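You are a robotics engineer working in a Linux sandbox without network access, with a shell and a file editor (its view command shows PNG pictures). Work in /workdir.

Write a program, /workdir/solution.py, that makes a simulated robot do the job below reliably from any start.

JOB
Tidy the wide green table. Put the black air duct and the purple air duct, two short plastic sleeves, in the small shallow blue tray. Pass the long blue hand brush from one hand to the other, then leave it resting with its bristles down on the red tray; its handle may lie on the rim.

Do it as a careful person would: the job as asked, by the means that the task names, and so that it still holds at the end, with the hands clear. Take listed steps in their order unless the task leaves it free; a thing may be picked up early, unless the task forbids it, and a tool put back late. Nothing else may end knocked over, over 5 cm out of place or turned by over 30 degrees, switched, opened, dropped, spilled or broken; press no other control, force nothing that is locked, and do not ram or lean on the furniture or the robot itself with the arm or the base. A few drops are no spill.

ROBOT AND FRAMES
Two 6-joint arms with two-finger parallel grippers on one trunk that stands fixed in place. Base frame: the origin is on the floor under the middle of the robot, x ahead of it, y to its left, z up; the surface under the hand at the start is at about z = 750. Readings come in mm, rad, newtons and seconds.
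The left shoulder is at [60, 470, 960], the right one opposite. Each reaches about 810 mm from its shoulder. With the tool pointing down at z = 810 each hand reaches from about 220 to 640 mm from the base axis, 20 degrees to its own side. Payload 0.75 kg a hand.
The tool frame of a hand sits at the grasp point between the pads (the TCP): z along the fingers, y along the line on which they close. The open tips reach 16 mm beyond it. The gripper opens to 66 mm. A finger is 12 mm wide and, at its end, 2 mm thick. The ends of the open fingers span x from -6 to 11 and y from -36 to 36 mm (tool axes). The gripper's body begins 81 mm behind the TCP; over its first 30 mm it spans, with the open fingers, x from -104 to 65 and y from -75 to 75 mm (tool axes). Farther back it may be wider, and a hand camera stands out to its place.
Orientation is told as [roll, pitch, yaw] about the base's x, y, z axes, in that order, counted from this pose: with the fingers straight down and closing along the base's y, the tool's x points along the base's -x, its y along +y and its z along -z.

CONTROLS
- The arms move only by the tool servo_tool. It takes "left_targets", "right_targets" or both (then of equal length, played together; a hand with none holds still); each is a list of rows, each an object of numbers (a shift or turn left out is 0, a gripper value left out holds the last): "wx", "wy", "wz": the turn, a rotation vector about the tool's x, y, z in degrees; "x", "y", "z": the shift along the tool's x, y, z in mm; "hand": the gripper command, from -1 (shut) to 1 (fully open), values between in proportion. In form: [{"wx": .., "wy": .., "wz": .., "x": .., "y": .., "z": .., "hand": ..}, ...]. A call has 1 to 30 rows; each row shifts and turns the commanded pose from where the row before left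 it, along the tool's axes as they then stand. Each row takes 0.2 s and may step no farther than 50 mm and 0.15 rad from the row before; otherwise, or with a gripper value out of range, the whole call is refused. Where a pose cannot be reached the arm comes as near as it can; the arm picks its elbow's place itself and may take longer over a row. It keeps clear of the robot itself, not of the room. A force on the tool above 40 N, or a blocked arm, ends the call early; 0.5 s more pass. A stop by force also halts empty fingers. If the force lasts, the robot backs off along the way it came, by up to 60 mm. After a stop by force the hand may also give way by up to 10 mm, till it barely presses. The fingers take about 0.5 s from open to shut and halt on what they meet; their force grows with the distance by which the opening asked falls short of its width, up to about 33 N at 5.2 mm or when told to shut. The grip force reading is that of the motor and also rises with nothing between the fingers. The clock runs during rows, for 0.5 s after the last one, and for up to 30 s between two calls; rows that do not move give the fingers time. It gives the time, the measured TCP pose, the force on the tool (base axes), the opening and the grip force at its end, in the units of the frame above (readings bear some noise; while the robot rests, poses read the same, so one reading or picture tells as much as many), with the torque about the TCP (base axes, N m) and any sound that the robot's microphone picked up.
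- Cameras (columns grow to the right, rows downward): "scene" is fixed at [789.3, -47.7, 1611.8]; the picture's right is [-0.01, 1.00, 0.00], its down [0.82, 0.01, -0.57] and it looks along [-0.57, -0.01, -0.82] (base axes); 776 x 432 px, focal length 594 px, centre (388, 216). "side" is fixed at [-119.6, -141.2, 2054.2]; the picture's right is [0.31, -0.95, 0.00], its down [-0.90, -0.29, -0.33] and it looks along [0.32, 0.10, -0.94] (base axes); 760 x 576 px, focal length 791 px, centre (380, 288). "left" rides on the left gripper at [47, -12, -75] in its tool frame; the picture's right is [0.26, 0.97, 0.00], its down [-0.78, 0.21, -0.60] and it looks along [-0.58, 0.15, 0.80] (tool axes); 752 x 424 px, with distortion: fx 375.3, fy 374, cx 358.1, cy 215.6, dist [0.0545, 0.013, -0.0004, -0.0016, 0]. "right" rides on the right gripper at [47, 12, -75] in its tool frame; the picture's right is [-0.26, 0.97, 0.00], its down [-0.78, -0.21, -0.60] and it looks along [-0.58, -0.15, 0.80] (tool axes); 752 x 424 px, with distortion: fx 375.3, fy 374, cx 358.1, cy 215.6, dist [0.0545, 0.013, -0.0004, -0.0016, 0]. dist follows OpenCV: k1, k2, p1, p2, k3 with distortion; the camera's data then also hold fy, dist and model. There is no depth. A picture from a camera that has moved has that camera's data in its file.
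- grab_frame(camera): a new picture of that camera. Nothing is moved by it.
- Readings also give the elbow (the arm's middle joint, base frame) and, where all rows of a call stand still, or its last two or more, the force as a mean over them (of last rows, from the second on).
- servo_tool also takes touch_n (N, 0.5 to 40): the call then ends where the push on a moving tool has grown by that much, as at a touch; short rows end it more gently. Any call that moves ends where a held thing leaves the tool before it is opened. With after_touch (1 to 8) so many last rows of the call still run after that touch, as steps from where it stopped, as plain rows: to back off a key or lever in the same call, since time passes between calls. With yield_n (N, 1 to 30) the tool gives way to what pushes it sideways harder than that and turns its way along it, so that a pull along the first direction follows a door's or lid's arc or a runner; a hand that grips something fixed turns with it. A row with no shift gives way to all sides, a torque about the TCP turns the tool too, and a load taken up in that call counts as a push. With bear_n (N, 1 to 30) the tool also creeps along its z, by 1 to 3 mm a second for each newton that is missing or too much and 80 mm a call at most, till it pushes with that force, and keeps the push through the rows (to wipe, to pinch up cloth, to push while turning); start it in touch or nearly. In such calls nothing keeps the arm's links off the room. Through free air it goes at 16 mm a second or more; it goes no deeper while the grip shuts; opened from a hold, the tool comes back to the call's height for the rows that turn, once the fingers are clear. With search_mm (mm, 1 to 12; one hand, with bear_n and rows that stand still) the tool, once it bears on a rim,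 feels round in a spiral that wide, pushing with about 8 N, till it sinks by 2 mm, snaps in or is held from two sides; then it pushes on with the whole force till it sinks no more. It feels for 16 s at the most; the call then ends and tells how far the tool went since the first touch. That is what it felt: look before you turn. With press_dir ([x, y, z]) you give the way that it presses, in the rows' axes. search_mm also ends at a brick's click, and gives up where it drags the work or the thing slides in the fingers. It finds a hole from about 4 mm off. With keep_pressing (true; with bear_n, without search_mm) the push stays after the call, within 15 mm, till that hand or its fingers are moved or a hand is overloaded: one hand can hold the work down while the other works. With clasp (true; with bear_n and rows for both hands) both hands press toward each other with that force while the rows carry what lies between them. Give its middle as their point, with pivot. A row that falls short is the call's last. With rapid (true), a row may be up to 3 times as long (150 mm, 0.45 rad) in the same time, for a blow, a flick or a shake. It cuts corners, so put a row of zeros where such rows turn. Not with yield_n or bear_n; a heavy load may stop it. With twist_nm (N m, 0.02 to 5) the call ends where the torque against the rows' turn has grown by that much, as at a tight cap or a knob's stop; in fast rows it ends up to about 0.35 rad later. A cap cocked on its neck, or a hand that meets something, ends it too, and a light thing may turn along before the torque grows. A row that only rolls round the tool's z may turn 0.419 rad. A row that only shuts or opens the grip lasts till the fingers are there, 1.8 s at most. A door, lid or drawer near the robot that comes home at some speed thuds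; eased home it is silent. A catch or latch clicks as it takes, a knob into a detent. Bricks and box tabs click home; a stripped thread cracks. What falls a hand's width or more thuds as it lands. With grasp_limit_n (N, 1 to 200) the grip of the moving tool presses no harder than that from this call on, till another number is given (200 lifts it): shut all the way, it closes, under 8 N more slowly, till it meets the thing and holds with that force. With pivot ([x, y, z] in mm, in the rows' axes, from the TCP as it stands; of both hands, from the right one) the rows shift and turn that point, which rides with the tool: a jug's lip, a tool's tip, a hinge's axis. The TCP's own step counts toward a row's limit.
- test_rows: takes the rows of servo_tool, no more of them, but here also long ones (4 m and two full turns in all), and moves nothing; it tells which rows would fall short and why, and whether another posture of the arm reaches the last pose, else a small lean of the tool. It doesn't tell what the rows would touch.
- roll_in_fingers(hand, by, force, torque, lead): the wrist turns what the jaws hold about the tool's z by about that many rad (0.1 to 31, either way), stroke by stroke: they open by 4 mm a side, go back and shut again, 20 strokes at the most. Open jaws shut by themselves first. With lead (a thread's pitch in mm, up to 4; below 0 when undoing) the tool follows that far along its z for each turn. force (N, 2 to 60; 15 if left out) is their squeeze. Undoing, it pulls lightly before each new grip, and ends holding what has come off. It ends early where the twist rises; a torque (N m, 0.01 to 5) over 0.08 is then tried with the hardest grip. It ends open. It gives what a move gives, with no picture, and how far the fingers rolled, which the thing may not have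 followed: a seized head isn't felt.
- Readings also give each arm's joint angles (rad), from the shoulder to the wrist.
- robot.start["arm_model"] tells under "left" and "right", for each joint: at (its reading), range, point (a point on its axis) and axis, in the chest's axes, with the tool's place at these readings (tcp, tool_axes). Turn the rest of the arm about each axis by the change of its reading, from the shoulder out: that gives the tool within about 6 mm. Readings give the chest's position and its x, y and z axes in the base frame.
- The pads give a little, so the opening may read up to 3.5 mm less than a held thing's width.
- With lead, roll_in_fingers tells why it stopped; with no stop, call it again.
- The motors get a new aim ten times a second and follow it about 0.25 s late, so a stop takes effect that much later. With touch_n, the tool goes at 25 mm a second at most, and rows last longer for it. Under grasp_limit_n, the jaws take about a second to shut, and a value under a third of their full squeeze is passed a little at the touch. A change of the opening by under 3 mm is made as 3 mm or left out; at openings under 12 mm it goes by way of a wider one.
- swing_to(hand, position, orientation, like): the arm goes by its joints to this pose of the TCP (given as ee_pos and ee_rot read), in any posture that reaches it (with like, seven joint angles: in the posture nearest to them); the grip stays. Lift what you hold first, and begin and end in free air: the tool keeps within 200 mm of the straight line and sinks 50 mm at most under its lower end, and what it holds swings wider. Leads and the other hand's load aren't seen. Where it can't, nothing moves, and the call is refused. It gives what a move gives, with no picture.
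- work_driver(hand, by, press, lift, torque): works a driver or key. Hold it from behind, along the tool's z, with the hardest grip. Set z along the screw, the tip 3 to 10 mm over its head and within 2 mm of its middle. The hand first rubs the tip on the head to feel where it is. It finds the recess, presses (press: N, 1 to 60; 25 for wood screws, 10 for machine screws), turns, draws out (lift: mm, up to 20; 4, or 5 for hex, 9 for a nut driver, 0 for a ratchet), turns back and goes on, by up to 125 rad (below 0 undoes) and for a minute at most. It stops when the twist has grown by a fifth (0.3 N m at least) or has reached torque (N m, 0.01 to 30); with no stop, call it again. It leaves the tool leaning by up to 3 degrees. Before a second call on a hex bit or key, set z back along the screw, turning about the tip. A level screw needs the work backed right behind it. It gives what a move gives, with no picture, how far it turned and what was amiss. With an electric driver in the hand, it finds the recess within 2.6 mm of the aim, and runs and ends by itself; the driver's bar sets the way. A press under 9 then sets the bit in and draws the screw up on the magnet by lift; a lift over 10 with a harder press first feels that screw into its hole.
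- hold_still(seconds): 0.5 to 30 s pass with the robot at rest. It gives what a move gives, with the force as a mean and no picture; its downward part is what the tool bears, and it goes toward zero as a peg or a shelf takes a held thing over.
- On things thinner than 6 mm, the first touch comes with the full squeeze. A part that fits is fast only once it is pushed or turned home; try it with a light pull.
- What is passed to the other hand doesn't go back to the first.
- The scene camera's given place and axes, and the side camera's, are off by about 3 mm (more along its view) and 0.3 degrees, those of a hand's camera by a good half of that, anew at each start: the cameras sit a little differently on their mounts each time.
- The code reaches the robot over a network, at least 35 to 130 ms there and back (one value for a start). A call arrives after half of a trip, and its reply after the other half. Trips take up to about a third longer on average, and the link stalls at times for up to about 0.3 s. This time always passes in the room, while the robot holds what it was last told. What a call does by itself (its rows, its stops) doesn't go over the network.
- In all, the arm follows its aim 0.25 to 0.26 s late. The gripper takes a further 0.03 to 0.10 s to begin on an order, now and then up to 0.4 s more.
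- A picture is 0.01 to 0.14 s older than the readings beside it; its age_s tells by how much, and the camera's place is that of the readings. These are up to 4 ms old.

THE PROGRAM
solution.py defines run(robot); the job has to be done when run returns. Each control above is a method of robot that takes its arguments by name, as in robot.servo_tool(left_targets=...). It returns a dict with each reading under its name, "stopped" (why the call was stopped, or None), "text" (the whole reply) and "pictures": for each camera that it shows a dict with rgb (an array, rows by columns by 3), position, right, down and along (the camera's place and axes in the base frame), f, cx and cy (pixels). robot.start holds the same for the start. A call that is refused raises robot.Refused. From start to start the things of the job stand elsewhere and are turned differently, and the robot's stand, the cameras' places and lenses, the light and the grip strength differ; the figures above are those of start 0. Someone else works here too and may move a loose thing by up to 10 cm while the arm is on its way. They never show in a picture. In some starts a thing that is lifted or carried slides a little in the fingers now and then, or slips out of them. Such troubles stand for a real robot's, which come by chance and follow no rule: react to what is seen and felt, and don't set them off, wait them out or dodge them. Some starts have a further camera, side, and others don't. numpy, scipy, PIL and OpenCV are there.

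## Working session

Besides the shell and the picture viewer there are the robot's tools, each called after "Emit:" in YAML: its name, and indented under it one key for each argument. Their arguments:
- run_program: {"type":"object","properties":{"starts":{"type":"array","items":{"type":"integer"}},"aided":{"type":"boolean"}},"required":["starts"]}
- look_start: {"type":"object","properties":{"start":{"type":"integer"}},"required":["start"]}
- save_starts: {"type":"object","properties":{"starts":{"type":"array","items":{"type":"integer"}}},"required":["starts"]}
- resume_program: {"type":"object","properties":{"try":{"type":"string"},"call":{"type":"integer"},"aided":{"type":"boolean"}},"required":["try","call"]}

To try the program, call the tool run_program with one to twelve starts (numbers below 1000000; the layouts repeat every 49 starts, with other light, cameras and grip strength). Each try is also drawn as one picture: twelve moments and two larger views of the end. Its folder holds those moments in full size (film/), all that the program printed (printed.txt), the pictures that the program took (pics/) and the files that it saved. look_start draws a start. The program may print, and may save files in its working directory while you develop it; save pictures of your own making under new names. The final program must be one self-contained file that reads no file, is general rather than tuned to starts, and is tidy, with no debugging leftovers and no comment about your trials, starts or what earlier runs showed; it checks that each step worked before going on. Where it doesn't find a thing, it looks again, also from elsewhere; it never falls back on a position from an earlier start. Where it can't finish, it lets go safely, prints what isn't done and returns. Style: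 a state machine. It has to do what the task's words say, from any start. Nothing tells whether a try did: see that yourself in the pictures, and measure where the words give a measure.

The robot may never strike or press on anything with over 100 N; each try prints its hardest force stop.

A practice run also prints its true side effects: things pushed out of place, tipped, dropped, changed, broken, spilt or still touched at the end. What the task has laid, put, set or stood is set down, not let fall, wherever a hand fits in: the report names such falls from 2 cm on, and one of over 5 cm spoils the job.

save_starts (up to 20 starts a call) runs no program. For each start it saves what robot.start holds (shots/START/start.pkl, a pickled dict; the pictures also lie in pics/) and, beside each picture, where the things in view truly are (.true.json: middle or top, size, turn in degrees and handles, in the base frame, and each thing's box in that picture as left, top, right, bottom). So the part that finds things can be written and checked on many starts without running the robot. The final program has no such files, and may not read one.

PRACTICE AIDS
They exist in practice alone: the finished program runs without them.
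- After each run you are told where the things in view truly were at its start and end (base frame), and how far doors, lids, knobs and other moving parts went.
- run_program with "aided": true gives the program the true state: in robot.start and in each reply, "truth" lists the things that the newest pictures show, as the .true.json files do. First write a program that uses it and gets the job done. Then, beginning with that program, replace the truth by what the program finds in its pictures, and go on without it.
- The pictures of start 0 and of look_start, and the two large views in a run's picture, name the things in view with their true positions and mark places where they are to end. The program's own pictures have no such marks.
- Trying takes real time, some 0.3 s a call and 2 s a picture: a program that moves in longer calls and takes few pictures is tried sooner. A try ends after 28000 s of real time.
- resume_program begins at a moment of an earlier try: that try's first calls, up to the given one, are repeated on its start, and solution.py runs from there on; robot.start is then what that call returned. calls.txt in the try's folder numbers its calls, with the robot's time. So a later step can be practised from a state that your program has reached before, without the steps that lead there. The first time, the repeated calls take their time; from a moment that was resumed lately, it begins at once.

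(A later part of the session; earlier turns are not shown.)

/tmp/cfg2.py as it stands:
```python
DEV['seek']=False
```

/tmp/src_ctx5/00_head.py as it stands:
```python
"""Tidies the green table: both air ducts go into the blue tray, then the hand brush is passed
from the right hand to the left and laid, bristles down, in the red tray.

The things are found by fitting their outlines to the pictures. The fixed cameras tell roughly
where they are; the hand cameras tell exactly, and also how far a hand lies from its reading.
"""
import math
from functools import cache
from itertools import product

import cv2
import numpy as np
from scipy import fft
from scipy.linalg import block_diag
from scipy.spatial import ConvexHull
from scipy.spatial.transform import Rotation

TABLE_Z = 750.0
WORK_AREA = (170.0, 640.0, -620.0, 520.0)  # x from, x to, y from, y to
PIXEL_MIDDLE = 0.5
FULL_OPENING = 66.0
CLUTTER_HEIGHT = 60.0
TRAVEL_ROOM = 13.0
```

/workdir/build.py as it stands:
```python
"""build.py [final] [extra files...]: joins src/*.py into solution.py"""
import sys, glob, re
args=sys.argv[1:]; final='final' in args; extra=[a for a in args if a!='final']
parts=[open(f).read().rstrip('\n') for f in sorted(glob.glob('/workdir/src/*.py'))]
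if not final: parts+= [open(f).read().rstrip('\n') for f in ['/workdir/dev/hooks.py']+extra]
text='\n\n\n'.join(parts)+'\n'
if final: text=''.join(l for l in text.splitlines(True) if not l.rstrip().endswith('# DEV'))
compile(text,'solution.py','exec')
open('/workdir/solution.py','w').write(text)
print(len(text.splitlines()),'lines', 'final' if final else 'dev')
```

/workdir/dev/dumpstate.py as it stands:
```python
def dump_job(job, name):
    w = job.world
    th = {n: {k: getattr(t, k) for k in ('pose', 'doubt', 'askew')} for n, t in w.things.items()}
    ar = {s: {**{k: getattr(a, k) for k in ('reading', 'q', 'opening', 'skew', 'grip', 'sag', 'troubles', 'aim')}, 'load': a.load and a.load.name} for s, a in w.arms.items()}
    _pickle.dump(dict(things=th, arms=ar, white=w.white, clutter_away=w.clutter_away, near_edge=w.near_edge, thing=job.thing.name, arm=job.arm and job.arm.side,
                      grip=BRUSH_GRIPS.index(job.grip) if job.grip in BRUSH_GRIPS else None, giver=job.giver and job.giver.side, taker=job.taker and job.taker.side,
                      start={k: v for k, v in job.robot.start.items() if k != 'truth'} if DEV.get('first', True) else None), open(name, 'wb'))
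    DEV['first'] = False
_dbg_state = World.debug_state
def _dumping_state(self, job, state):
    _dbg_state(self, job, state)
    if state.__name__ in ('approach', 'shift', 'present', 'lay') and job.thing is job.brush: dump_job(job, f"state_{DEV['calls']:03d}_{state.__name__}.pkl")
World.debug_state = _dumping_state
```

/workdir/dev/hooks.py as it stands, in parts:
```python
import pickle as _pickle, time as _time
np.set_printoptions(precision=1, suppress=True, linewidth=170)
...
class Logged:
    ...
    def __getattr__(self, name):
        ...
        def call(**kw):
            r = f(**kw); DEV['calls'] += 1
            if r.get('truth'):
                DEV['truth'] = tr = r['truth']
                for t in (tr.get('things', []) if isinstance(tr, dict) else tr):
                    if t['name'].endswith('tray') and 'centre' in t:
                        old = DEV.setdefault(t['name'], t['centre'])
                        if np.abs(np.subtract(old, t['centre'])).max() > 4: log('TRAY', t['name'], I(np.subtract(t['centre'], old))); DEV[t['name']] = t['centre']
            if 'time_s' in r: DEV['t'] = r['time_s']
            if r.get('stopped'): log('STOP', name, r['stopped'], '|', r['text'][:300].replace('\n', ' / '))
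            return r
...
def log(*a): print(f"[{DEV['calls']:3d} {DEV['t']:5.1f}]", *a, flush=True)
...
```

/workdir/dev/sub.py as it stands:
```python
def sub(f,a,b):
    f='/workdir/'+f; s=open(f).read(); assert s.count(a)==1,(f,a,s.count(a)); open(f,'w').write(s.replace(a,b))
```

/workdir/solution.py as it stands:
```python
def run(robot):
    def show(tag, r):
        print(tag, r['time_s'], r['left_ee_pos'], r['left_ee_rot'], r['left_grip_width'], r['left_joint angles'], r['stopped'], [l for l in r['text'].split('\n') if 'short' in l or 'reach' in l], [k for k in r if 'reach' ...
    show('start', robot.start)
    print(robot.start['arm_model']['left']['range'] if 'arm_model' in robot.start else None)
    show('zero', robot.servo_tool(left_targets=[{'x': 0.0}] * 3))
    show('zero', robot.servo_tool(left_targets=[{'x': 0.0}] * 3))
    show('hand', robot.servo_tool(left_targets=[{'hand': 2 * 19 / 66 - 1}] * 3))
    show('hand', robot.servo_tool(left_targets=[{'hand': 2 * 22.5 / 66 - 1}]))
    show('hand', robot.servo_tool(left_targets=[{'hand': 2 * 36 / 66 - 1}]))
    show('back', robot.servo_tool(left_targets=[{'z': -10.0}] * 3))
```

Emit:
resume_program:
  try: "037_start3434"
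  call: 126

```text
start 3434: the program ran to its end; ended at 179 s after 6 calls; force stops 0; side effects: reject tray is still touched; picture: runs/039_start3434/film.png
truly, at the start (base frame, mm): air duct middle [269.0, 145.0, 763.0], turned 136.0 degrees; blue tray middle [337.0, 260.0, 764.0], turned -171.0 degrees; air duct middle [440.0, 51.0, 763.0], turned 60.0 degrees; hand brush middle [277.0, -348.0, 789.0], turned 87.0 degrees; red reject tray middle [425.0, -250.0, 785.0], turned -90.0 degrees; fan power button middle [526.0, 145.0, 773.0], slid to -0.0 (shut 0.0, open 2.0); fan housing middle [545.0, 141.0, 774.0], turned -90.0 degrees; fan power button middle [520.0, -114.0, 773.0], slid to -0.0 (shut 0.0, open 2.0); battery cell middle [545.0, 97.0, 768.0], turned -90.0 degrees; motor lead middle [573.0, 211.0, 789.0]; fan housing middle [539.0, -120.0, 774.0], turned -95.0 degrees; cell spring middle [533.0, -196.0, 764.0], slid to -0.0 (shut 0.0, open 3.0); handle cover middle [548.0, 286.0, 760.0], turned -6.0 degrees; impeller middle [622.0, 205.0, 789.0], turned -90.0 degrees; handle cover middle [551.0, 286.0, 754.0], turned -3.0 degrees; handle cover middle [554.0, 288.0, 757.0], turned 7.0 degrees
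truly, at the end (base frame, mm): air duct middle [369.0, 263.0, 767.0], turned 144.0 degrees; blue tray middle [337.0, 260.0, 764.0], turned -171.0 degrees; air duct middle [303.0, 253.0, 767.0], turned -6.0 degrees; hand brush middle [382.0, -161.0, 805.0], turned -66.0 degrees; red reject tray middle [421.0, -234.0, 785.0], turned -90.0 degrees; fan housing middle [539.0, -120.0, 774.0], turned -95.0 degrees; cell spring middle [533.0, -196.0, 764.0], slid to -0.0 (shut 0.0, open 3.0); trim ring middle [550.0, -358.0, 816.0], turned -90.0 degrees; impeller middle [605.0, -210.0, 757.0], turned -90.0 degrees; motor core middle [622.0, -55.0, 764.0], turned -90.0 degrees; fan power button middle [531.0, -406.0, 773.0], slid to -0.0 (shut 0.0, open 2.0); air duct middle [550.0, -356.0, 799.0], turned -90.0 degrees; impeller middle [550.0, -356.0, 797.0], turned -90.0 degrees; battery cell middle [545.0, 97.0, 768.0], turned -90.0 degrees; air duct middle [642.0, -135.0, 763.0], turned -90.0 degrees; handle cover middle [550.0, -447.0, 781.0], turned -90.0 degrees
truly, parts that move: fan power button slides from 0 (shut) to 2 (open) mm: -0 at the start, -0 to -0 on the way, -0 at the end; cell spring slides from 0 (shut) to 3 (open) mm: -0 at the start, -0 to -0 on the way, -0 at the end; motor shaft turns from 0 (shut) to 360 (open) degrees: 0 at the start, 0 to 0 on the way, 0 at the end
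start 170.2 [372.9, -129.9, 839.8] [-0.049, -0.709, -1.124] 21.4 [1.065, 0.883, 0.0, 1.073, 0.187, 0.489, -0.211] None [] []
[[-3.05433, 3.05433], [-1.81514, 1.22173], [0.0, 0.0], [0.03491, 3.10669], [-3.05433, 3.05433], [-1.8326, 2.19911], [-3.05433, 3.05433]]
zero 171.4 [373.1, -130.1, 839.7] [-0.049, -0.71, -1.124] 21.4 [1.065, 0.885, 0.0, 1.073, 0.188, 0.485, -0.213] None [] []
zero 172.6 [373.2, -130.3, 839.7] [-0.049, -0.712, -1.124] 21.4 [1.065, 0.885, 0.0, 1.073, 0.188, 0.483, -0.213] None [] []
hand 174.2 [372.7, -130.3, 840.0] [-0.053, -0.711, -1.122] 21.9 [1.063, 0.885, 0.0, 1.072, 0.195, 0.487, -0.218] None [] []
hand 176.1 [372.6, -130.8, 840.7] [-0.051, -0.711, -1.127] 22.1 [1.065, 0.885, 0.0, 1.07, 0.197, 0.489, -0.223] None [] []
hand 177.5 [372.2, -130.6, 840.3] [-0.051, -0.705, -1.129] 35.9 [1.065, 0.885, 0.0, 1.07, 0.195, 0.496, -0.223] None [] []
back 178.7 [364.1, -111.0, 839.9] [-0.042, -0.684, -1.131] 35.9 [1.063, 0.815, 0.0, 1.197, 0.195, 0.457, -0.23] None [] []
```

```bash
cd /workdir; ls runs/038_start3434 runs/038_start3434/film; awk '/== take_over/{f=1} f' runs/037_start3434/log.txt | head -26 | cut -c1-170; python3 - <<'EOF'
import cv2,glob
im=cv2.imread('/workdir/runs/038_start3434/film.png'); print(im.shape)
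cv2.imwrite('/tmp/m.png', im[-380:])
EOF
```

```text
runs/038_start3434:
calls.txt
film
film.png
printed.txt
solution.py

runs/038_start3434/film:
00_0s.png
01_13s.png
02_32s.png
03_46s.png
04_56s.png
05_67s.png
06_90s.png
07_102s.png
08_117s.png
09_132s.png
10_156s.png
11_173s.png
[ 80 110.4] == take_over brush right 55r43N open 55.4 35.4
[ 80 110.4] route left room 38 from [344,402,984] to [395,35,963] 10
[ 82 116.8] pic 34  l[396,35,953]sk[2,-0,-4][1,-1,-1] rede[2,-2,0]125/125 brue[4,-4,-0]p-1r1(p-1t1)90/92
[ 85 119.5] pic 35  l[399,-20,934]sk[2,-1,-4][1,-1,-1] rede[2,-2,0]65/65 brue[4,-4,-0]p-2r1(p-1t1)80/81
[ 88 122.8] MISS left 26.0 10.0
[ 89 124.6] route left room 40 from [404,7,982] to [340,400,980] 11
[ 90 127.5] == choose brush right 55r43N open 45.5 35.4
[ 90 127.5] == present brush right 55r43N open 45.5 35.4
[ 90 127.5] pic 36 scene rede[2,-2,0]99/128 blue[3,-0,-0]87/88 pure[3,-0,0]27/28 blake[5,-2,-0]23/27
[ 90 127.5] pic 37 side rede[2,-3,-0]76/77 blue[4,-0,-0]101/101 pure[3,-1,0]28/28 blake[4,-1,-0]25/28
[ 92 127.5] route right room 21 from [395,-157,904] to [361,-115,909] 3
[ 94 130.3] pic 38  r[363,-118,905]sk[2,-1,0][-2,-2,0] rede[2,-2,0]28/28 brue[2,-3,3]p2r-0(p1t0)48/48
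[ 94 130.3] pic 39 scene rede[2,-3,0]101/127 blue[3,-0,-0]88/88 pure[3,-0,0]27/28 blake[5,-2,-0]22/27
[ 94 130.3] pic 40 side rede[2,-3,0]72/74 blue[4,-0,-0]101/101 pure[3,-1,-0]28/28 blake[4,-1,-0]24/28
[ 96 130.3] pic 41 held brue[2,-3,-0]p1r-0(p1t1)99/100
[ 96 130.3] == take_over brush right 55r43N open 45.5 35.4
[ 96 130.3] route left room 35 from [339,401,979] to [360,73,974] 10
[ 98 136.5] pic 42  l[356,75,969]sk[2,-0,-4][1,-1,-1] rede[2,-2,0]61/81 brue[3,-4,-1]p0r-0(p1t1)99/100
[100 138.6] pic 43  l[360,19,943]sk[2,-0,-4][1,-1,-1] rede[2,-2,0]41/55 brue[4,-1,-0]p0r0(p1t1)81/81
[104 141.9] pic 44  l[363,11,933]sk[2,-1,-4][1,-1,-1] rede[2,-2,0]31/33 brue[4,-2,0]p0r0(p2t1)79/84
[106 143.7] pic 45  l[366,-6,917]sk[2,-1,-4][1,-1,-1] brue[5,-4,-3]p2r0(p2t1)32/42
[109 149.6] route right room 40 from [363,-125,964] to [340,-400,980] 12
[111 155.1] pic 46  l[366,-8,912]sk[2,-1,-4][1,-1,-1] brue[5,1,-1]p1r1(p2t2)25/27
[111 155.1] pic 47 scene rede[2,-2,0]130/141 blue[3,-0,-0]78/88 pure[3,-0,0]27/28 blake[5,-2,-0]23/27
[111 155.1] pic 48 side rede[2,-3,0]56/56 blue[5,0,-0]100/101 pure[2,-1,-0]28/28 blake[4,-1,-0]24/28
[113 155.1] pic 49 held brue[3,-0,2]p2r0(p2t2)103/104
(1000, 1280, 3)
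```

View /tmp/m.png

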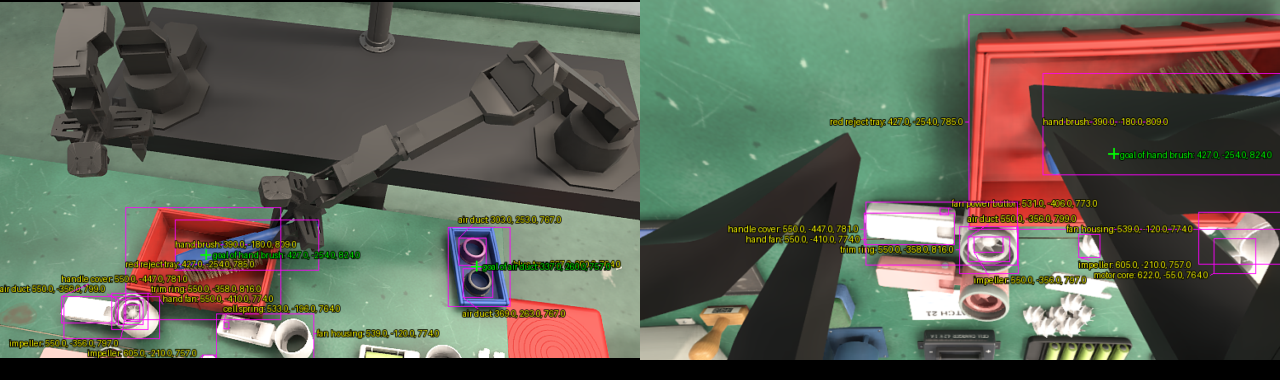

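```bash
cd /workdir; python3 - <<'EOF'
import sys; sys.path.insert(0, '/workdir/dev')
from sub import sub
sub('dev/hooks.py', "            if r.get('stopped'): log(", """            for l in r.get('text', '').split('\\n'):
                if l.strip() and not _re.match(r'(time_s|left_|right_|chest |(left|right) joints allow|truth|picture|.* camera)', l): log('NOTE', name, len(next(iter(kw.values()))) if name == 'servo_tool' else '', l[:260])
            if r.get('stopped'): log(""")
sub('dev/hooks.py', "import pickle as _pickle, time as _time", "import pickle as _pickle, time as _time, re as _re")
EOF
python3 build.py /tmp/cfg2.py dev/dumpstate.py
```

```text
2213 lines dev
```

Emit:
run_program:
  starts: [3434,3448,3422]
  aided: true

```text
start 3434: the program ran to its end; ended at 183 s after 139 calls; force stops 0; side effects: none; picture: runs/040_start3434/film.png
truly, at the start (base frame, mm): air duct middle [269.0, 145.0, 763.0], turned 136.0 degrees; blue tray middle [337.0, 260.0, 764.0], turned -171.0 degrees; air duct middle [440.0, 51.0, 763.0], turned 60.0 degrees; hand brush middle [277.0, -348.0, 789.0], turned 87.0 degrees; red reject tray middle [425.0, -250.0, 785.0], turned -90.0 degrees; fan power button middle [526.0, 145.0, 773.0], slid to -0.0 (shut 0.0, open 2.0); fan housing middle [545.0, 141.0, 774.0], turned -90.0 degrees; fan power button middle [520.0, -114.0, 773.0], slid to -0.0 (shut 0.0, open 2.0); battery cell middle [545.0, 97.0, 768.0], turned -90.0 degrees; motor lead middle [573.0, 211.0, 789.0]; fan housing middle [539.0, -120.0, 774.0], turned -95.0 degrees; cell spring middle [533.0, -196.0, 764.0], slid to -0.0 (shut 0.0, open 3.0); handle cover middle [548.0, 286.0, 760.0], turned -6.0 degrees; impeller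 middle [622.0, 205.0, 789.0], turned -90.0 degrees; handle cover middle [551.0, 286.0, 754.0], turned -3.0 degrees; handle cover middle [554.0, 288.0, 757.0], turned 7.0 degrees
truly, at the end (base frame, mm): air duct middle [369.0, 265.0, 767.0], turned 149.0 degrees; blue tray middle [338.0, 260.0, 764.0], turned -171.0 degrees; air duct middle [306.0, 254.0, 767.0], turned 23.0 degrees; hand brush middle [384.0, -181.0, 805.0], turned -66.0 degrees; red reject tray middle [425.0, -249.0, 785.0], turned -90.0 degrees; trim ring middle [550.0, -358.0, 816.0], turned -90.0 degrees; fan power button middle [531.0, -406.0, 773.0], slid to -0.0 (shut 0.0, open 2.0); air duct middle [550.0, -356.0, 799.0], turned -90.0 degrees; impeller middle [550.0, -356.0, 797.0], turned -90.0 degrees; handle cover middle [550.0, -447.0, 781.0], turned -90.0 degrees; hand fan middle [550.0, -410.0, 774.0], turned -90.0 degrees; handle cover middle [548.0, 286.0, 760.0], turned -6.0 degrees; handle cover middle [554.0, 288.0, 757.0], turned 7.0 degrees; handle cover middle [548.0, 288.0, 751.0], turned 4.0 degrees; handle cover middle [551.0, 286.0, 754.0], turned -3.0 degrees; trim ring middle [645.0, -358.0, 816.0], turned -90.0 degrees
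truly, parts that move: fan power button slides from 0 (shut) to 2 (open) mm: -0 at the start, -0 to -0 on the way, -0 at the end; cell spring slides from 0 (shut) to 3 (open) mm: -0 at the start, -0 to 1.3 on the way, -0 at the end; motor shaft turns from 0 (shut) to 360 (open) degrees: 0 at the start, 0 to 0 on the way, 0 at the end
surv insp appr pick appr pick stow veri appr pick stow veri appr pick pres(r-56f10F) take pres(r55r43N) take lay(l55r43N) veri chec
[ 96 126.1] MISS left 26.0 11.1
The job is done.

start 3448: the program ran to its end; ended at 160 s after 132 calls; force stops 0; side effects: none; picture: runs/040_start3448/film.png
truly, at the start (base frame, mm): air duct middle [342.0, 52.0, 763.0], turned -168.0 degrees; blue tray middle [328.0, 220.0, 764.0], turned -169.0 degrees; air duct middle [420.0, 63.0, 763.0], turned -12.0 degrees; hand brush middle [286.0, -151.0, 789.0], turned -98.0 degrees; red reject tray middle [425.0, -200.0, 785.0], turned -90.0 degrees; fan power button middle [520.0, -64.0, 773.0], slid to -0.0 (shut 0.0, open 2.0); cell spring middle [533.0, -146.0, 764.0], slid to -0.0 (shut 0.0, open 3.0); fan housing middle [539.0, -70.0, 774.0], turned -95.0 degrees; trim ring middle [550.0, -308.0, 816.0], turned -90.0 degrees; air duct middle [550.0, -306.0, 799.0], turned -90.0 degrees; impeller middle [550.0, -306.0, 797.0], turned -90.0 degrees; impeller middle [605.0, -160.0, 757.0], turned -90.0 degrees; motor shaft middle [622.0, -5.0, 780.0], turned to 0.0 degrees (shut 0.0, open 360.0); fan power button middle [526.0, 195.0, 773.0], slid to -0.0 (shut 0.0, open 2.0); hand fan middle [550.0, -360.0, 774.0], turned -90.0 degrees; motor core middle [622.0, -5.0, 764.0], turned -90.0 degrees
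truly, at the end (base frame, mm): air duct middle [359.0, 225.0, 767.0], turned -174.0 degrees; blue tray middle [328.0, 219.0, 764.0], turned -169.0 degrees; air duct middle [295.0, 210.0, 767.0], turned -61.0 degrees; hand brush middle [420.0, -156.0, 803.0], turned -89.0 degrees; red reject tray middle [425.0, -200.0, 785.0], turned -90.0 degrees; trim ring middle [550.0, -308.0, 816.0], turned -90.0 degrees; fan power button middle [531.0, -356.0, 773.0], slid to -0.0 (shut 0.0, open 2.0); handle cover middle [550.0, -397.0, 781.0], turned -90.0 degrees; air duct middle [550.0, -306.0, 799.0], turned -90.0 degrees; impeller middle [550.0, -306.0, 797.0], turned -90.0 degrees; hand fan middle [550.0, -360.0, 774.0], turned -90.0 degrees; handle cover middle [548.0, 336.0, 760.0], turned -6.0 degrees; handle cover middle [554.0, 338.0, 757.0], turned 7.0 degrees; handle cover middle [548.0, 338.0, 751.0], turned 4.0 degrees; handle cover middle [551.0, 336.0, 754.0], turned -3.0 degrees; motor lead middle [573.0, 261.0, 789.0]
truly, parts that move: fan power button slides from 0 (shut) to 2 (open) mm: -0 at the start, -0 to -0 on the way, -0 at the end; cell spring slides from 0 (shut) to 3 (open) mm: -0 at the start, -0 to 1.3 on the way, -0 at the end; motor shaft turns from 0 (shut) to 360 (open) degrees: 0 at the start, 0 to 0 on the way, 0 at the end
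surv insp appr pick appr pick stow veri appr pick stow veri appr pick pres(l41r30N) take lay(r-56f30F) veri chec
[ 49  62.6] MISS left 26.0 5.7
The job is done.

start 3422: the program ran to its end; ended at 148 s after 118 calls; force stops 0; side effects: none; picture: runs/040_start3422/film.png
truly, at the start (base frame, mm): air duct middle [236.0, 244.0, 763.0], turned -6.0 degrees; blue tray middle [374.0, 357.0, 764.0], turned 83.0 degrees; air duct middle [380.0, 86.0, 763.0], turned -174.0 degrees; hand brush middle [217.0, -96.0, 789.0], turned -82.0 degrees; red reject tray middle [375.0, -150.0, 785.0], turned -90.0 degrees; fan power button middle [470.0, -14.0, 773.0], slid to -0.0 (shut 0.0, open 2.0); fan housing middle [489.0, -20.0, 774.0], turned -95.0 degrees; cell spring middle [483.0, -96.0, 764.0], slid to -0.0 (shut 0.0, open 3.0); trim ring middle [500.0, -258.0, 816.0], turned -90.0 degrees; impeller middle [555.0, -110.0, 757.0], turned -90.0 degrees; fan power button middle [476.0, 245.0, 773.0], slid to -0.0 (shut 0.0, open 2.0); air duct middle [500.0, -256.0, 799.0], turned -90.0 degrees; motor shaft middle [572.0, 45.0, 780.0], turned to 0.0 degrees (shut 0.0, open 360.0); impeller middle [500.0, -256.0, 797.0], turned -90.0 degrees; fan housing middle [495.0, 241.0, 774.0], turned -90.0 degrees; motor core middle [572.0, 45.0, 764.0], turned -90.0 degrees
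truly, at the end (base frame, mm): air duct middle [379.0, 389.0, 767.0], turned 50.0 degrees; blue tray middle [375.0, 356.0, 764.0], turned 83.0 degrees; air duct middle [371.0, 324.0, 767.0], turned -148.0 degrees; hand brush middle [380.0, -105.0, 803.0], turned -90.0 degrees; red reject tray middle [375.0, -150.0, 785.0], turned -90.0 degrees; handle cover middle [500.0, -347.0, 781.0], turned -90.0 degrees; fan power button middle [481.0, -306.0, 773.0], slid to -0.0 (shut 0.0, open 2.0); trim ring middle [500.0, -258.0, 816.0], turned -90.0 degrees; handle cover middle [498.0, 386.0, 760.0], turned -6.0 degrees; hand fan middle [500.0, -310.0, 774.0], turned -90.0 degrees; handle cover middle [504.0, 388.0, 757.0], turned 7.0 degrees; air duct middle [500.0, -256.0, 799.0], turned -90.0 degrees; handle cover middle [501.0, 386.0, 754.0], turned -3.0 degrees; handle cover middle [498.0, 388.0, 751.0], turned 4.0 degrees; impeller middle [500.0, -256.0, 797.0], turned -90.0 degrees; fan housing middle [495.0, 241.0, 774.0], turned -90.0 degrees
truly, parts that move: fan power button slides from 0 (shut) to 2 (open) mm: -0 at the start, -0 to -0 on the way, -0 at the end; cell spring slides from 0 (shut) to 3 (open) mm: -0 at the start, -0 to 1.3 on the way, -0 at the end; motor shaft turns from 0 (shut) to 360 (open) degrees: 0 at the start, 0 to 0 on the way, 0 at the end
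surv insp appr pick stow veri appr pick stow veri appr pick pres(l52r38Nr62) take lay(r-55f10N) veri chec
The job is done.
```

```bash
cd /workdir; for s in 3434 3448 3422; do echo $s; grep -c NOTE runs/040_start$s/log.txt; grep "NOTE\|lag\|MISS" runs/040_start$s/log.txt | head -14 | cut -c1-300; done
```

```text
3434
62
[  1   0.0] NOTE grab_frame  taken
[  2   0.0] NOTE grab_frame  taken
[  6  15.2] NOTE grab_frame  taken
[  9  23.8] NOTE grab_frame  taken
[ 11  25.8] NOTE grab_frame  taken
[ 12  25.8] NOTE grab_frame  taken
[ 13  25.8] NOTE grab_frame  taken
[ 14  25.8] NOTE grab_frame  taken
[ 17  31.4] NOTE grab_frame  taken
[ 19  33.1] NOTE grab_frame  taken
[ 21  34.6] NOTE grab_frame  taken
[ 23  36.1] NOTE grab_frame  taken
[ 27  41.8] NOTE grab_frame  taken
[ 28  41.8] NOTE grab_frame  taken
3448
57
[  1   0.0] NOTE grab_frame  taken
[  2   0.0] NOTE grab_frame  taken
[  6  14.2] NOTE grab_frame  taken
[  9  22.9] NOTE grab_frame  taken
[ 11  25.2] NOTE grab_frame  taken
[ 12  25.2] NOTE grab_frame  taken
[ 13  25.2] NOTE grab_frame  taken
[ 14  25.2] NOTE grab_frame  taken
[ 17  30.9] NOTE grab_frame  taken
[ 19  32.7] NOTE grab_frame  taken
[ 21  34.3] NOTE grab_frame  taken
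[ 23  36.0] NOTE grab_frame  taken
[ 28  42.2] NOTE grab_frame  taken
[ 29  42.2] NOTE grab_frame  taken
3422
52
[  1   0.0] NOTE grab_frame  taken
[  2   0.0] NOTE grab_frame  taken
[  6  11.1] NOTE grab_frame  taken
[  8  14.1] NOTE grab_frame  taken
[ 10  16.0] NOTE grab_frame  taken
[ 13  18.3] NOTE grab_frame  taken
[ 15  19.9] NOTE grab_frame  taken
[ 20  27.2] NOTE grab_frame  taken
[ 21  27.2] NOTE grab_frame  taken
[ 22  27.2] NOTE grab_frame  taken
[ 24  29.6] NOTE grab_frame  taken
[ 25  29.6] NOTE grab_frame  taken
[ 26  29.6] NOTE grab_frame  taken
[ 32  38.6] NOTE grab_frame  taken
```

```bash
cd /workdir; sed -i 's/(time_s|left_|right_/(taken|time_s|left_|right_/' dev/hooks.py; for s in 3434 3448 3422; do echo $s; grep "NOTE\|lag\|MISS" runs/040_start$s/log.txt | grep -v "  taken" | head -12 | cut -c1-300; done; echo; grep -h " lag " runs/03[5-7]*/log.txt | wc -l;  grep " lag " runs/03[5-7]*/log.txt | grep -v 3434 | cut -c6-130 | head -20
```

```text
3434
[ 96 126.1] MISS left 26.0 11.1
3448
[ 49  62.6] MISS left 26.0 5.7
3422

12
036_start3382/log.txt:[104 149.4] lag left [1,-58,9,23,-2,-13] [1,-58,9,8,-2,-8] [-1,-1,1,-1,1,1]
036_start3398/log.txt:[115 168.9] lag left [-0,-39,7,-21,5,26] [-0,-39,7,-8,5,8] [-1,-1,1,1,-1,-1]
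036_start3407/log.txt:[ 86 110.4] lag left [1,-58,6,21,-4,-11] [1,-58,6,8,-4,-8] [-1,-1,-1,-1,1,1]
036_start3414/log.txt:[ 74  95.0] lag left [-6,9,-10,26,-8,-23] [-6,9,-10,26,-8,-8] [-1,1,-1,1,-1,1]
037_start3430/log.txt:[ 62  83.7] lag left [5,12,-10,21,-10,-8] [5,12,-10,8,-10,-8] [1,1,-1,-1,-1,1]
037_start3440/log.txt:[ 45  52.6] lag left [1,-27,14,-22,-11,20] [1,-27,14,-8,-11,8] [-1,-1,1,1,-1,-1]
037_start3444/log.txt:[ 73 108.5] lag left [1,12,-14,21,1,-12] [1,12,-14,8,1,-8] [1,1,-1,-1,1,1]
037_start3446/log.txt:[ 66  84.0] lag left [1,11,2,22,-11,-22] [1,11,2,8,-11,-8] [1,1,-1,-1,-1,1]
037_start3452/log.txt:[123 163.0] lag left [10,-12,-19,-22,21,22] [8,-12,-19,-22,21,8] [-1,-1,-1,-1,1,-1]
```

```bash
cd /workdir && wc -l src/*.py && cat src/00_head.py src/40_arm.py
```

```text
    25 src/00_head.py
   175 src/10_geometry.py
   124 src/20_models.py
   322 src/30_vision.py
   279 src/40_arm.py
   363 src/45_world.py
   325 src/50_plans.py
   463 src/60_job.py
  2076 total
"""Tidies the green table: both air ducts go into the blue tray, then the hand brush is passed
from one hand to the other and laid, bristles down, in the red tray.

The things are found by fitting their outlines to the pictures. The fixed cameras tell roughly
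where they are; the hand cameras tell exactly, and also how far a hand lies from its reading.
"""
import math
from contextlib import suppress
from functools import cache
from itertools import product

import cv2
import numpy as np
from scipy import fft
from scipy.linalg import block_diag
from scipy.spatial import ConvexHull
from scipy.spatial.transform import Rotation

TABLE_Z = 750.0
WORK_AREA = (170.0, 640.0, -620.0, 520.0)  # x from, x to, y from, y to
PIXEL_MIDDLE = 0.5
FULL_OPENING = 66.0
CLUTTER_HEIGHT = 60.0
TRAVEL_ROOM = 13.0
ROUGH, SURE = 7.0, 3.0   # how far off a thing may be, as a fixed camera or a hand's camera has seen it
# ------------------------------------------------------------------ the arms

class Linkage:
    """One arm's kinematics: waist, shoulder, elbow and a wrist of three crossing axes."""

    def __init__(self, model, chest):
        self.used = [i for i, (low, high) in enumerate(model["range"]) if high > low]
        at = np.array(model["at"])[self.used]
        self.limits = np.array(model["range"])[self.used]
        points = carry(chest, np.array(model["point"])[self.used])
        axes = unit(np.array(model["axis"])[self.used])
        self.shoulder = points[1]
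        upper, fore = points[2] - points[1], points[4] - points[2]
        tool = carry(chest, model["tcp"]) - points[4]
        self.upper, self.fore, self.tool = (np.linalg.norm(v) for v in (upper, fore, tool))
        self.signs = np.sign([axes[0, 2], 1, 1, axes[3] @ fore, 1, axes[5] @ tool])
        ahead = heading(self.signs[0] * at[0])
        self.upper_rise = math.atan2(upper[2], upper @ ahead) + at[1]  # both with the joints at zero
        self.fore_rise = math.atan2(fore[2], fore @ ahead) + at[1] + at[2]
        self.rest_axes = turn((0, -math.pi / 2, 0)) @ TOOL_DOWN

    def joints(self, q):
        """Where the shoulder, the elbow and the wrist are."""
        ahead, rise, pitch = heading(self.signs[0] * q[0]), self.upper_rise - q[1], q[1] + q[2] - self.fore_rise
        elbow = self.shoulder + self.upper * (math.cos(rise) * ahead + math.sin(rise) * UP)
        return self.shoulder, elbow, elbow + self.fore * (math.cos(pitch) * ahead - math.sin(pitch) * UP)

    def forward(self, q):
        a = q * self.signs
        forearm = Rotation.from_euler("ZY", [a[0], a[1] + a[2] - self.fore_rise])
        axes = (forearm * Rotation.from_euler("XYX", a[3:])).as_matrix()
        return pose(self.joints(q)[2] + self.tool * axes[:, 0], axes @ self.rest_axes)

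    def spare(self, T):
        """How much farther from the shoulder the wrist could be than it is with the tool at T."""
        wrist = T[..., :3, 3] - self.tool * T[..., :3, 2]
        return self.upper + self.fore - np.linalg.norm(wrist - self.shoulder, axis=-1)

    def solve(self, T, near=None):
        """The joint angles for a pose: nearest to given ones, or else with the wrist bent down."""
        x, y, z = T[:3, 3] - self.tool * T[:3, 2] - self.shoulder
        span = self.upper + self.fore - max(self.spare(T), 0.01)
        waist, rise = math.atan2(y, x), math.atan2(z, math.hypot(x, y))
        upper, fore = (math.acos(np.clip((a * a + span * span - b * b) / (2 * a * span), -1, 1))
                       for a, b in ((self.upper, self.fore), (self.fore, self.upper)))
        shoulder, pitch = self.upper_rise - rise - upper, fore - rise
        M = Rotation.from_euler("ZY", [waist, pitch]).as_matrix().T @ T[:3, :3] @ self.rest_axes.T
        options = []
        for s in (1, -1):
            wrist = (math.atan2(s * M[1, 0], -s * M[2, 0]), s * math.acos(np.clip(M[0, 0], -1, 1)),
                     math.atan2(s * M[0, 1], s * M[0, 2]))
            q = np.array([waist, shoulder, pitch + self.fore_rise - shoulder, *wrist]) * self.signs
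            options.append(q if near is None else near + wrap(q - near))
        return options[0] if near is None else min(options, key=lambda q: np.abs(q - near).sum())

    def play(self, q):
        """How far the joints are from the nearest of their limits."""
        return min((q - self.limits[:, 0]).min(), (self.limits[:, 1] - q).min())


def tool_pose(reply, side):
    return pose(reply[f"{side}_ee_pos"],
                Rotation.from_euler("xyz", reply[f"{side}_ee_rot"]).as_matrix() @ TOOL_DOWN)


class Stopped(Exception):
    """A move ended early: by a force, a blocked arm or a lost load."""

    def __init__(self, arm, why):
        super().__init__(why)
        self.arm = arm


class Arm:
    """Moves one hand to true poses, allowing for its joints' friction and its readings' error."""

    def __init__(self, robot, side, note):
        start = robot.start
        self.robot, self.side, self.note = robot, side, note
        self.link = Linkage(start["arm_model"][side], pose(start["chest position"]))
        self.load, self.grip = None, None    # the held thing, and its pose in the tool frame
        self.sag = 0.0                       # the angle by which that may sink between the pads
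        self.cocked = None                   # the grip on it, for as long as the pads have not squared it up
        self.update(start)
        self.camera = inverse(self.reading) @ picture_pose(start["pictures"][side])
        self.aim = self.reading              # the commanded pose
        self.way = np.zeros(6)               # which way each joint last went
        self.lag_up = np.array([3, 13, 4, 5, 7, 5]) / 1000    # how far each joint trails its command
        self.lag_down = np.array([-2, -20, -11, -3, -5, -6]) / 1000
        self.skew = np.zeros(6)              # the step from the read pose to the true one
        self.skew_known = False
        self.troubles = []                   # the poses at which something went wrong

    def update(self, reply):
        self.reading = tool_pose(reply, self.side)
        self.q = self.link.solve(self.reading, np.array(reply[f"{self.side}_joint angles"])[self.link.used])
        self.opening = reply[f"{self.side}_grip_width"]
        self.note_squaring()

    def take(self, thing, grip):
        self.load, self.grip, self.sag, self.cocked = thing, inverse(self.pose) @ thing.pose, grip.sag, grip
        self.note_squaring()

    def note_squaring(self):
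        """The fingers close up as the thing between them rolls onto its flats."""
        if self.cocked and self.opening < self.cocked.width + 1:
            self.grip, self.cocked = self.grip @ self.cocked.pose @ inverse(self.cocked.held), None

    def see_at(self, reading):
        self.reading, self.q = reading, self.link.solve(reading, self.q)

    @property
    def pose(self):
        return nudged(self.reading, self.skew)

    def as_read(self, T):
        return nudged(T, -self.skew)

    def pose_at(self, q):
        return nudged(self.link.forward(q), self.skew)

    def stretch(self, T):
        """The cost of reaching as far as T, one pose or many; inf where it is too far."""
        spare = self.link.spare(T - pose(self.skew[:3]) + np.eye(4))
        return np.where(spare < 20, math.inf, short_of(spare, 80, 22) ** 2)

    def twist(self, T):
        """The cost of the joints' angles at T, and of earlier troubles near it; inf at a joint's limit."""
        q = self.link.solve(self.as_read(T))
        play = self.link.play(q)
        if play < 0.08:
            return math.inf
        troubles = sum(12 * math.exp(-(offset(T, where, 100) / 30) ** 2) for where in self.troubles)
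        return short_of(play, 0.3, 0.12) + short_of(abs(q[4]), 0.5, 0.15) + troubles

    def strain(self, T):
        stretch = float(self.stretch(T))
        return stretch + (self.twist(T) if stretch < math.inf else 0)

    def relief(self):
        """The shift that eases a far-stretched arm, in which friction reads as a great force."""
        shoulder, _, wrist = self.link.joints(self.q)
        return unit(shoulder - wrist) * max(65 - self.link.spare(self.reading), 0.0)

    def weight_factor(self, q):
        """The shoulder trails the more in lifting, the farther out the wrist is."""
        shoulder, _, wrist = self.link.joints(q)
        return np.array([1, (np.linalg.norm((wrist - shoulder)[:2]) / 400) ** 1.5, 1, 1, 1, 1])

    def send(self, rows):
        for i in range(0, len(rows), 30):
            try:
                reply = self.robot.servo_tool(**{f"{self.side}_targets": rows[i:i + 30]})
            except self.robot.Refused as refusal:
                self.aim = self.reading
                raise Stopped(self, str(refusal)) from refusal
            self.note(reply)
            if reply["stopped"]:
                self.aim = self.reading
                raise Stopped(self, reply["stopped"])

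    def follow(self, path):
        """Leads the joints through these angles, each commanded ahead by its expected lag."""
        last = self.q
        lag = self.link.solve(self.aim, last) - last
        rows, driven = [], np.zeros(6, bool)
        for q in path:
            going = np.abs(q - last) > 0.0012
            self.way = np.where(going, np.sign(q - last), self.way)
            lag = np.where(going, np.where(self.way > 0, self.lag_up, self.lag_down * self.weight_factor(q)), lag)
            last = np.where(going, q, last)
            driven |= going
            aim = self.link.forward(q + lag)
            step = step_between(self.aim, aim)
            count = math.ceil(max(np.linalg.norm(step[:3]) / 48, np.linalg.norm(step[3:]) / 0.145, 0.1))
            for _ in range(count):
                local = (step.reshape(2, 3) / count) @ self.aim[:3, :3]
                values = [*local[0], *np.degrees(local[1])]
                rows.append(dict(zip(("x", "y", "z", "wx", "wy", "wz"), map(float, values))))
                self.aim = nudged(self.aim, step / count)
        self.send(rows)
        self.learn_lag(driven)

    def learn_lag(self, driven):
        """Notes how far the joints trail. More than friction explains means that the robot cut the command short."""
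        lag, factor = self.link.solve(self.aim, self.q) - self.q, self.weight_factor(self.q)
        up, down = np.clip(lag, -0.008, 0.03), np.clip(lag, -0.045 * factor, 0.008)
        self.lag_up = np.where(driven & (self.way > 0), up, self.lag_up)
        self.lag_down = np.where(driven & (self.way < 0), down / factor, self.lag_down)
        likely = np.where(self.way > 0, up, down)
        self.debug_lag(lag, likely)  # DEV
        if np.abs(lag - likely)[driven].max(initial=0) > 0.012:
            self.aim = self.link.forward(self.q + likely)

    def line(self, q, T, pace, long_way=False):
        """Joint angles along the straight line from q to the true pose T, about pace mm apart."""
        start = self.link.forward(q)
        step = step_between(start, self.as_read(T))
        if long_way:
            step[3:] -= 2 * math.pi * unit(step[3:])
        count = math.ceil(max(np.linalg.norm(step[:3]), 260 * np.linalg.norm(step[3:]), 0.1) / pace)
        path = []
        for k in range(1, count + 1):
            q = self.link.solve(nudged(start, step * k / count), q)
            path.append(q)
        return path

    def sweep(self, q, T, pace):
        """Joint angles from q to the true pose T, all joints turning evenly."""
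        change = self.link.solve(self.as_read(T)) - q
        poses = [self.link.forward(q + change * t) for t in np.linspace(0, 1, 9)]
        steps = np.array([step_between(a, b) for a, b in zip(poses, poses[1:])])
        length = max(np.linalg.norm(steps[:, :3], axis=1).sum(), 260 * np.linalg.norm(steps[:, 3:], axis=1).sum(),
                     150 * np.abs(change).max(), 0.1)
        count = math.ceil(length / pace)
        return [q + change * k / count for k in range(1, count + 1)]

    def ways(self, q, T, pace):
        """The smooth paths from q to the true pose T, the plainest first."""
        end = self.link.solve(self.as_read(T))
        about_vertical = abs(unit(step_between(self.pose_at(q), T)[3:])[2]) > 0.95
        for long_way in (False, True)[:1 + bool(about_vertical)]:
            path = self.line(q, T, pace, long_way)
            smooth = np.abs(np.diff([q] + path, axis=0)).max() < 0.012 * pace
            if smooth and np.abs(path[-1] - end).max() < 0.01 and min(map(self.link.play, path)) > 0.03:
                yield path
        yield self.sweep(q, T, pace)

    def move(self, T, pace=20.0, within=None):
        """Goes straight to the true pose T, and corrects till it is within that many mm or is held up."""
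        before = math.inf
        for _ in range(4):
            self.follow(self.line(self.q, T, pace))
            miss = self.miss(T)
            if within is None or miss < within or miss > max(0.7 * before, 6):
                break
            before = miss

    def draw_back(self, by):
        self.move(self.pose @ pose((0, 0, -by)), pace=12.0)

    def miss(self, T):
        return offset(self.pose, T, 100)

    def set_opening(self, *openings):
        self.send([{"hand": float(np.clip(2 * opening / FULL_OPENING - 1, -1, 1))} for opening in openings])

    def ease_open(self, by):
        """Opens the fingers bit by bit, so that a thing under strain settles instead of springing away."""
        self.set_opening(*(self.opening + np.repeat((-2.5, 0.6, 3.7), 3)), self.opening + by)

    def bodies(self, margin):
        """The arm's and the hand's bodies, with their poses in the base frame."""
        shoulder, elbow, wrist = self.link.joints(self.q)
        links = [link_solid(shoulder - 90 * UP, shoulder - 50 * UP, 60), link_solid(shoulder, elbow, 28),
                 link_solid(elbow, wrist, 30)]
        return ([(s, np.eye(4), margin) for s in links]
                + [(s, self.pose @ T, margin) for s, T in hand_bodies(self.opening)])

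    def holds(self):
        return self.load is not None and self.opening > 12

    def points(self, T):
        """Points all over the hand at T, and over its load, as far down as that may sink."""
        points = carry(T, hand_points(self.opening))
        if self.load is None:
            return points
        load = carry(T @ self.grip, self.load.points)
        load[:, 2] -= self.sag * np.linalg.norm(load[:, :2] - T[:2, 3], axis=1)
        return np.vstack([points, load])

    def shows(self, T, points):
        """The share of the points that the hand's camera would see from T, past the fingers."""
        local = carry(inverse(T), points)
        seen = carry(inverse(self.camera), local)
        free = (np.abs(seen[:, :2]) < seen[:, 2:] * (0.85, 0.5)).all(axis=1)
        for solid, place in hand_bodies(self.opening, with_palm=False):
            free &= solid.entry(self.camera[:3, 3] - place[:3, 3], local - place[:3, 3]) > 1
        return free.mean()
```

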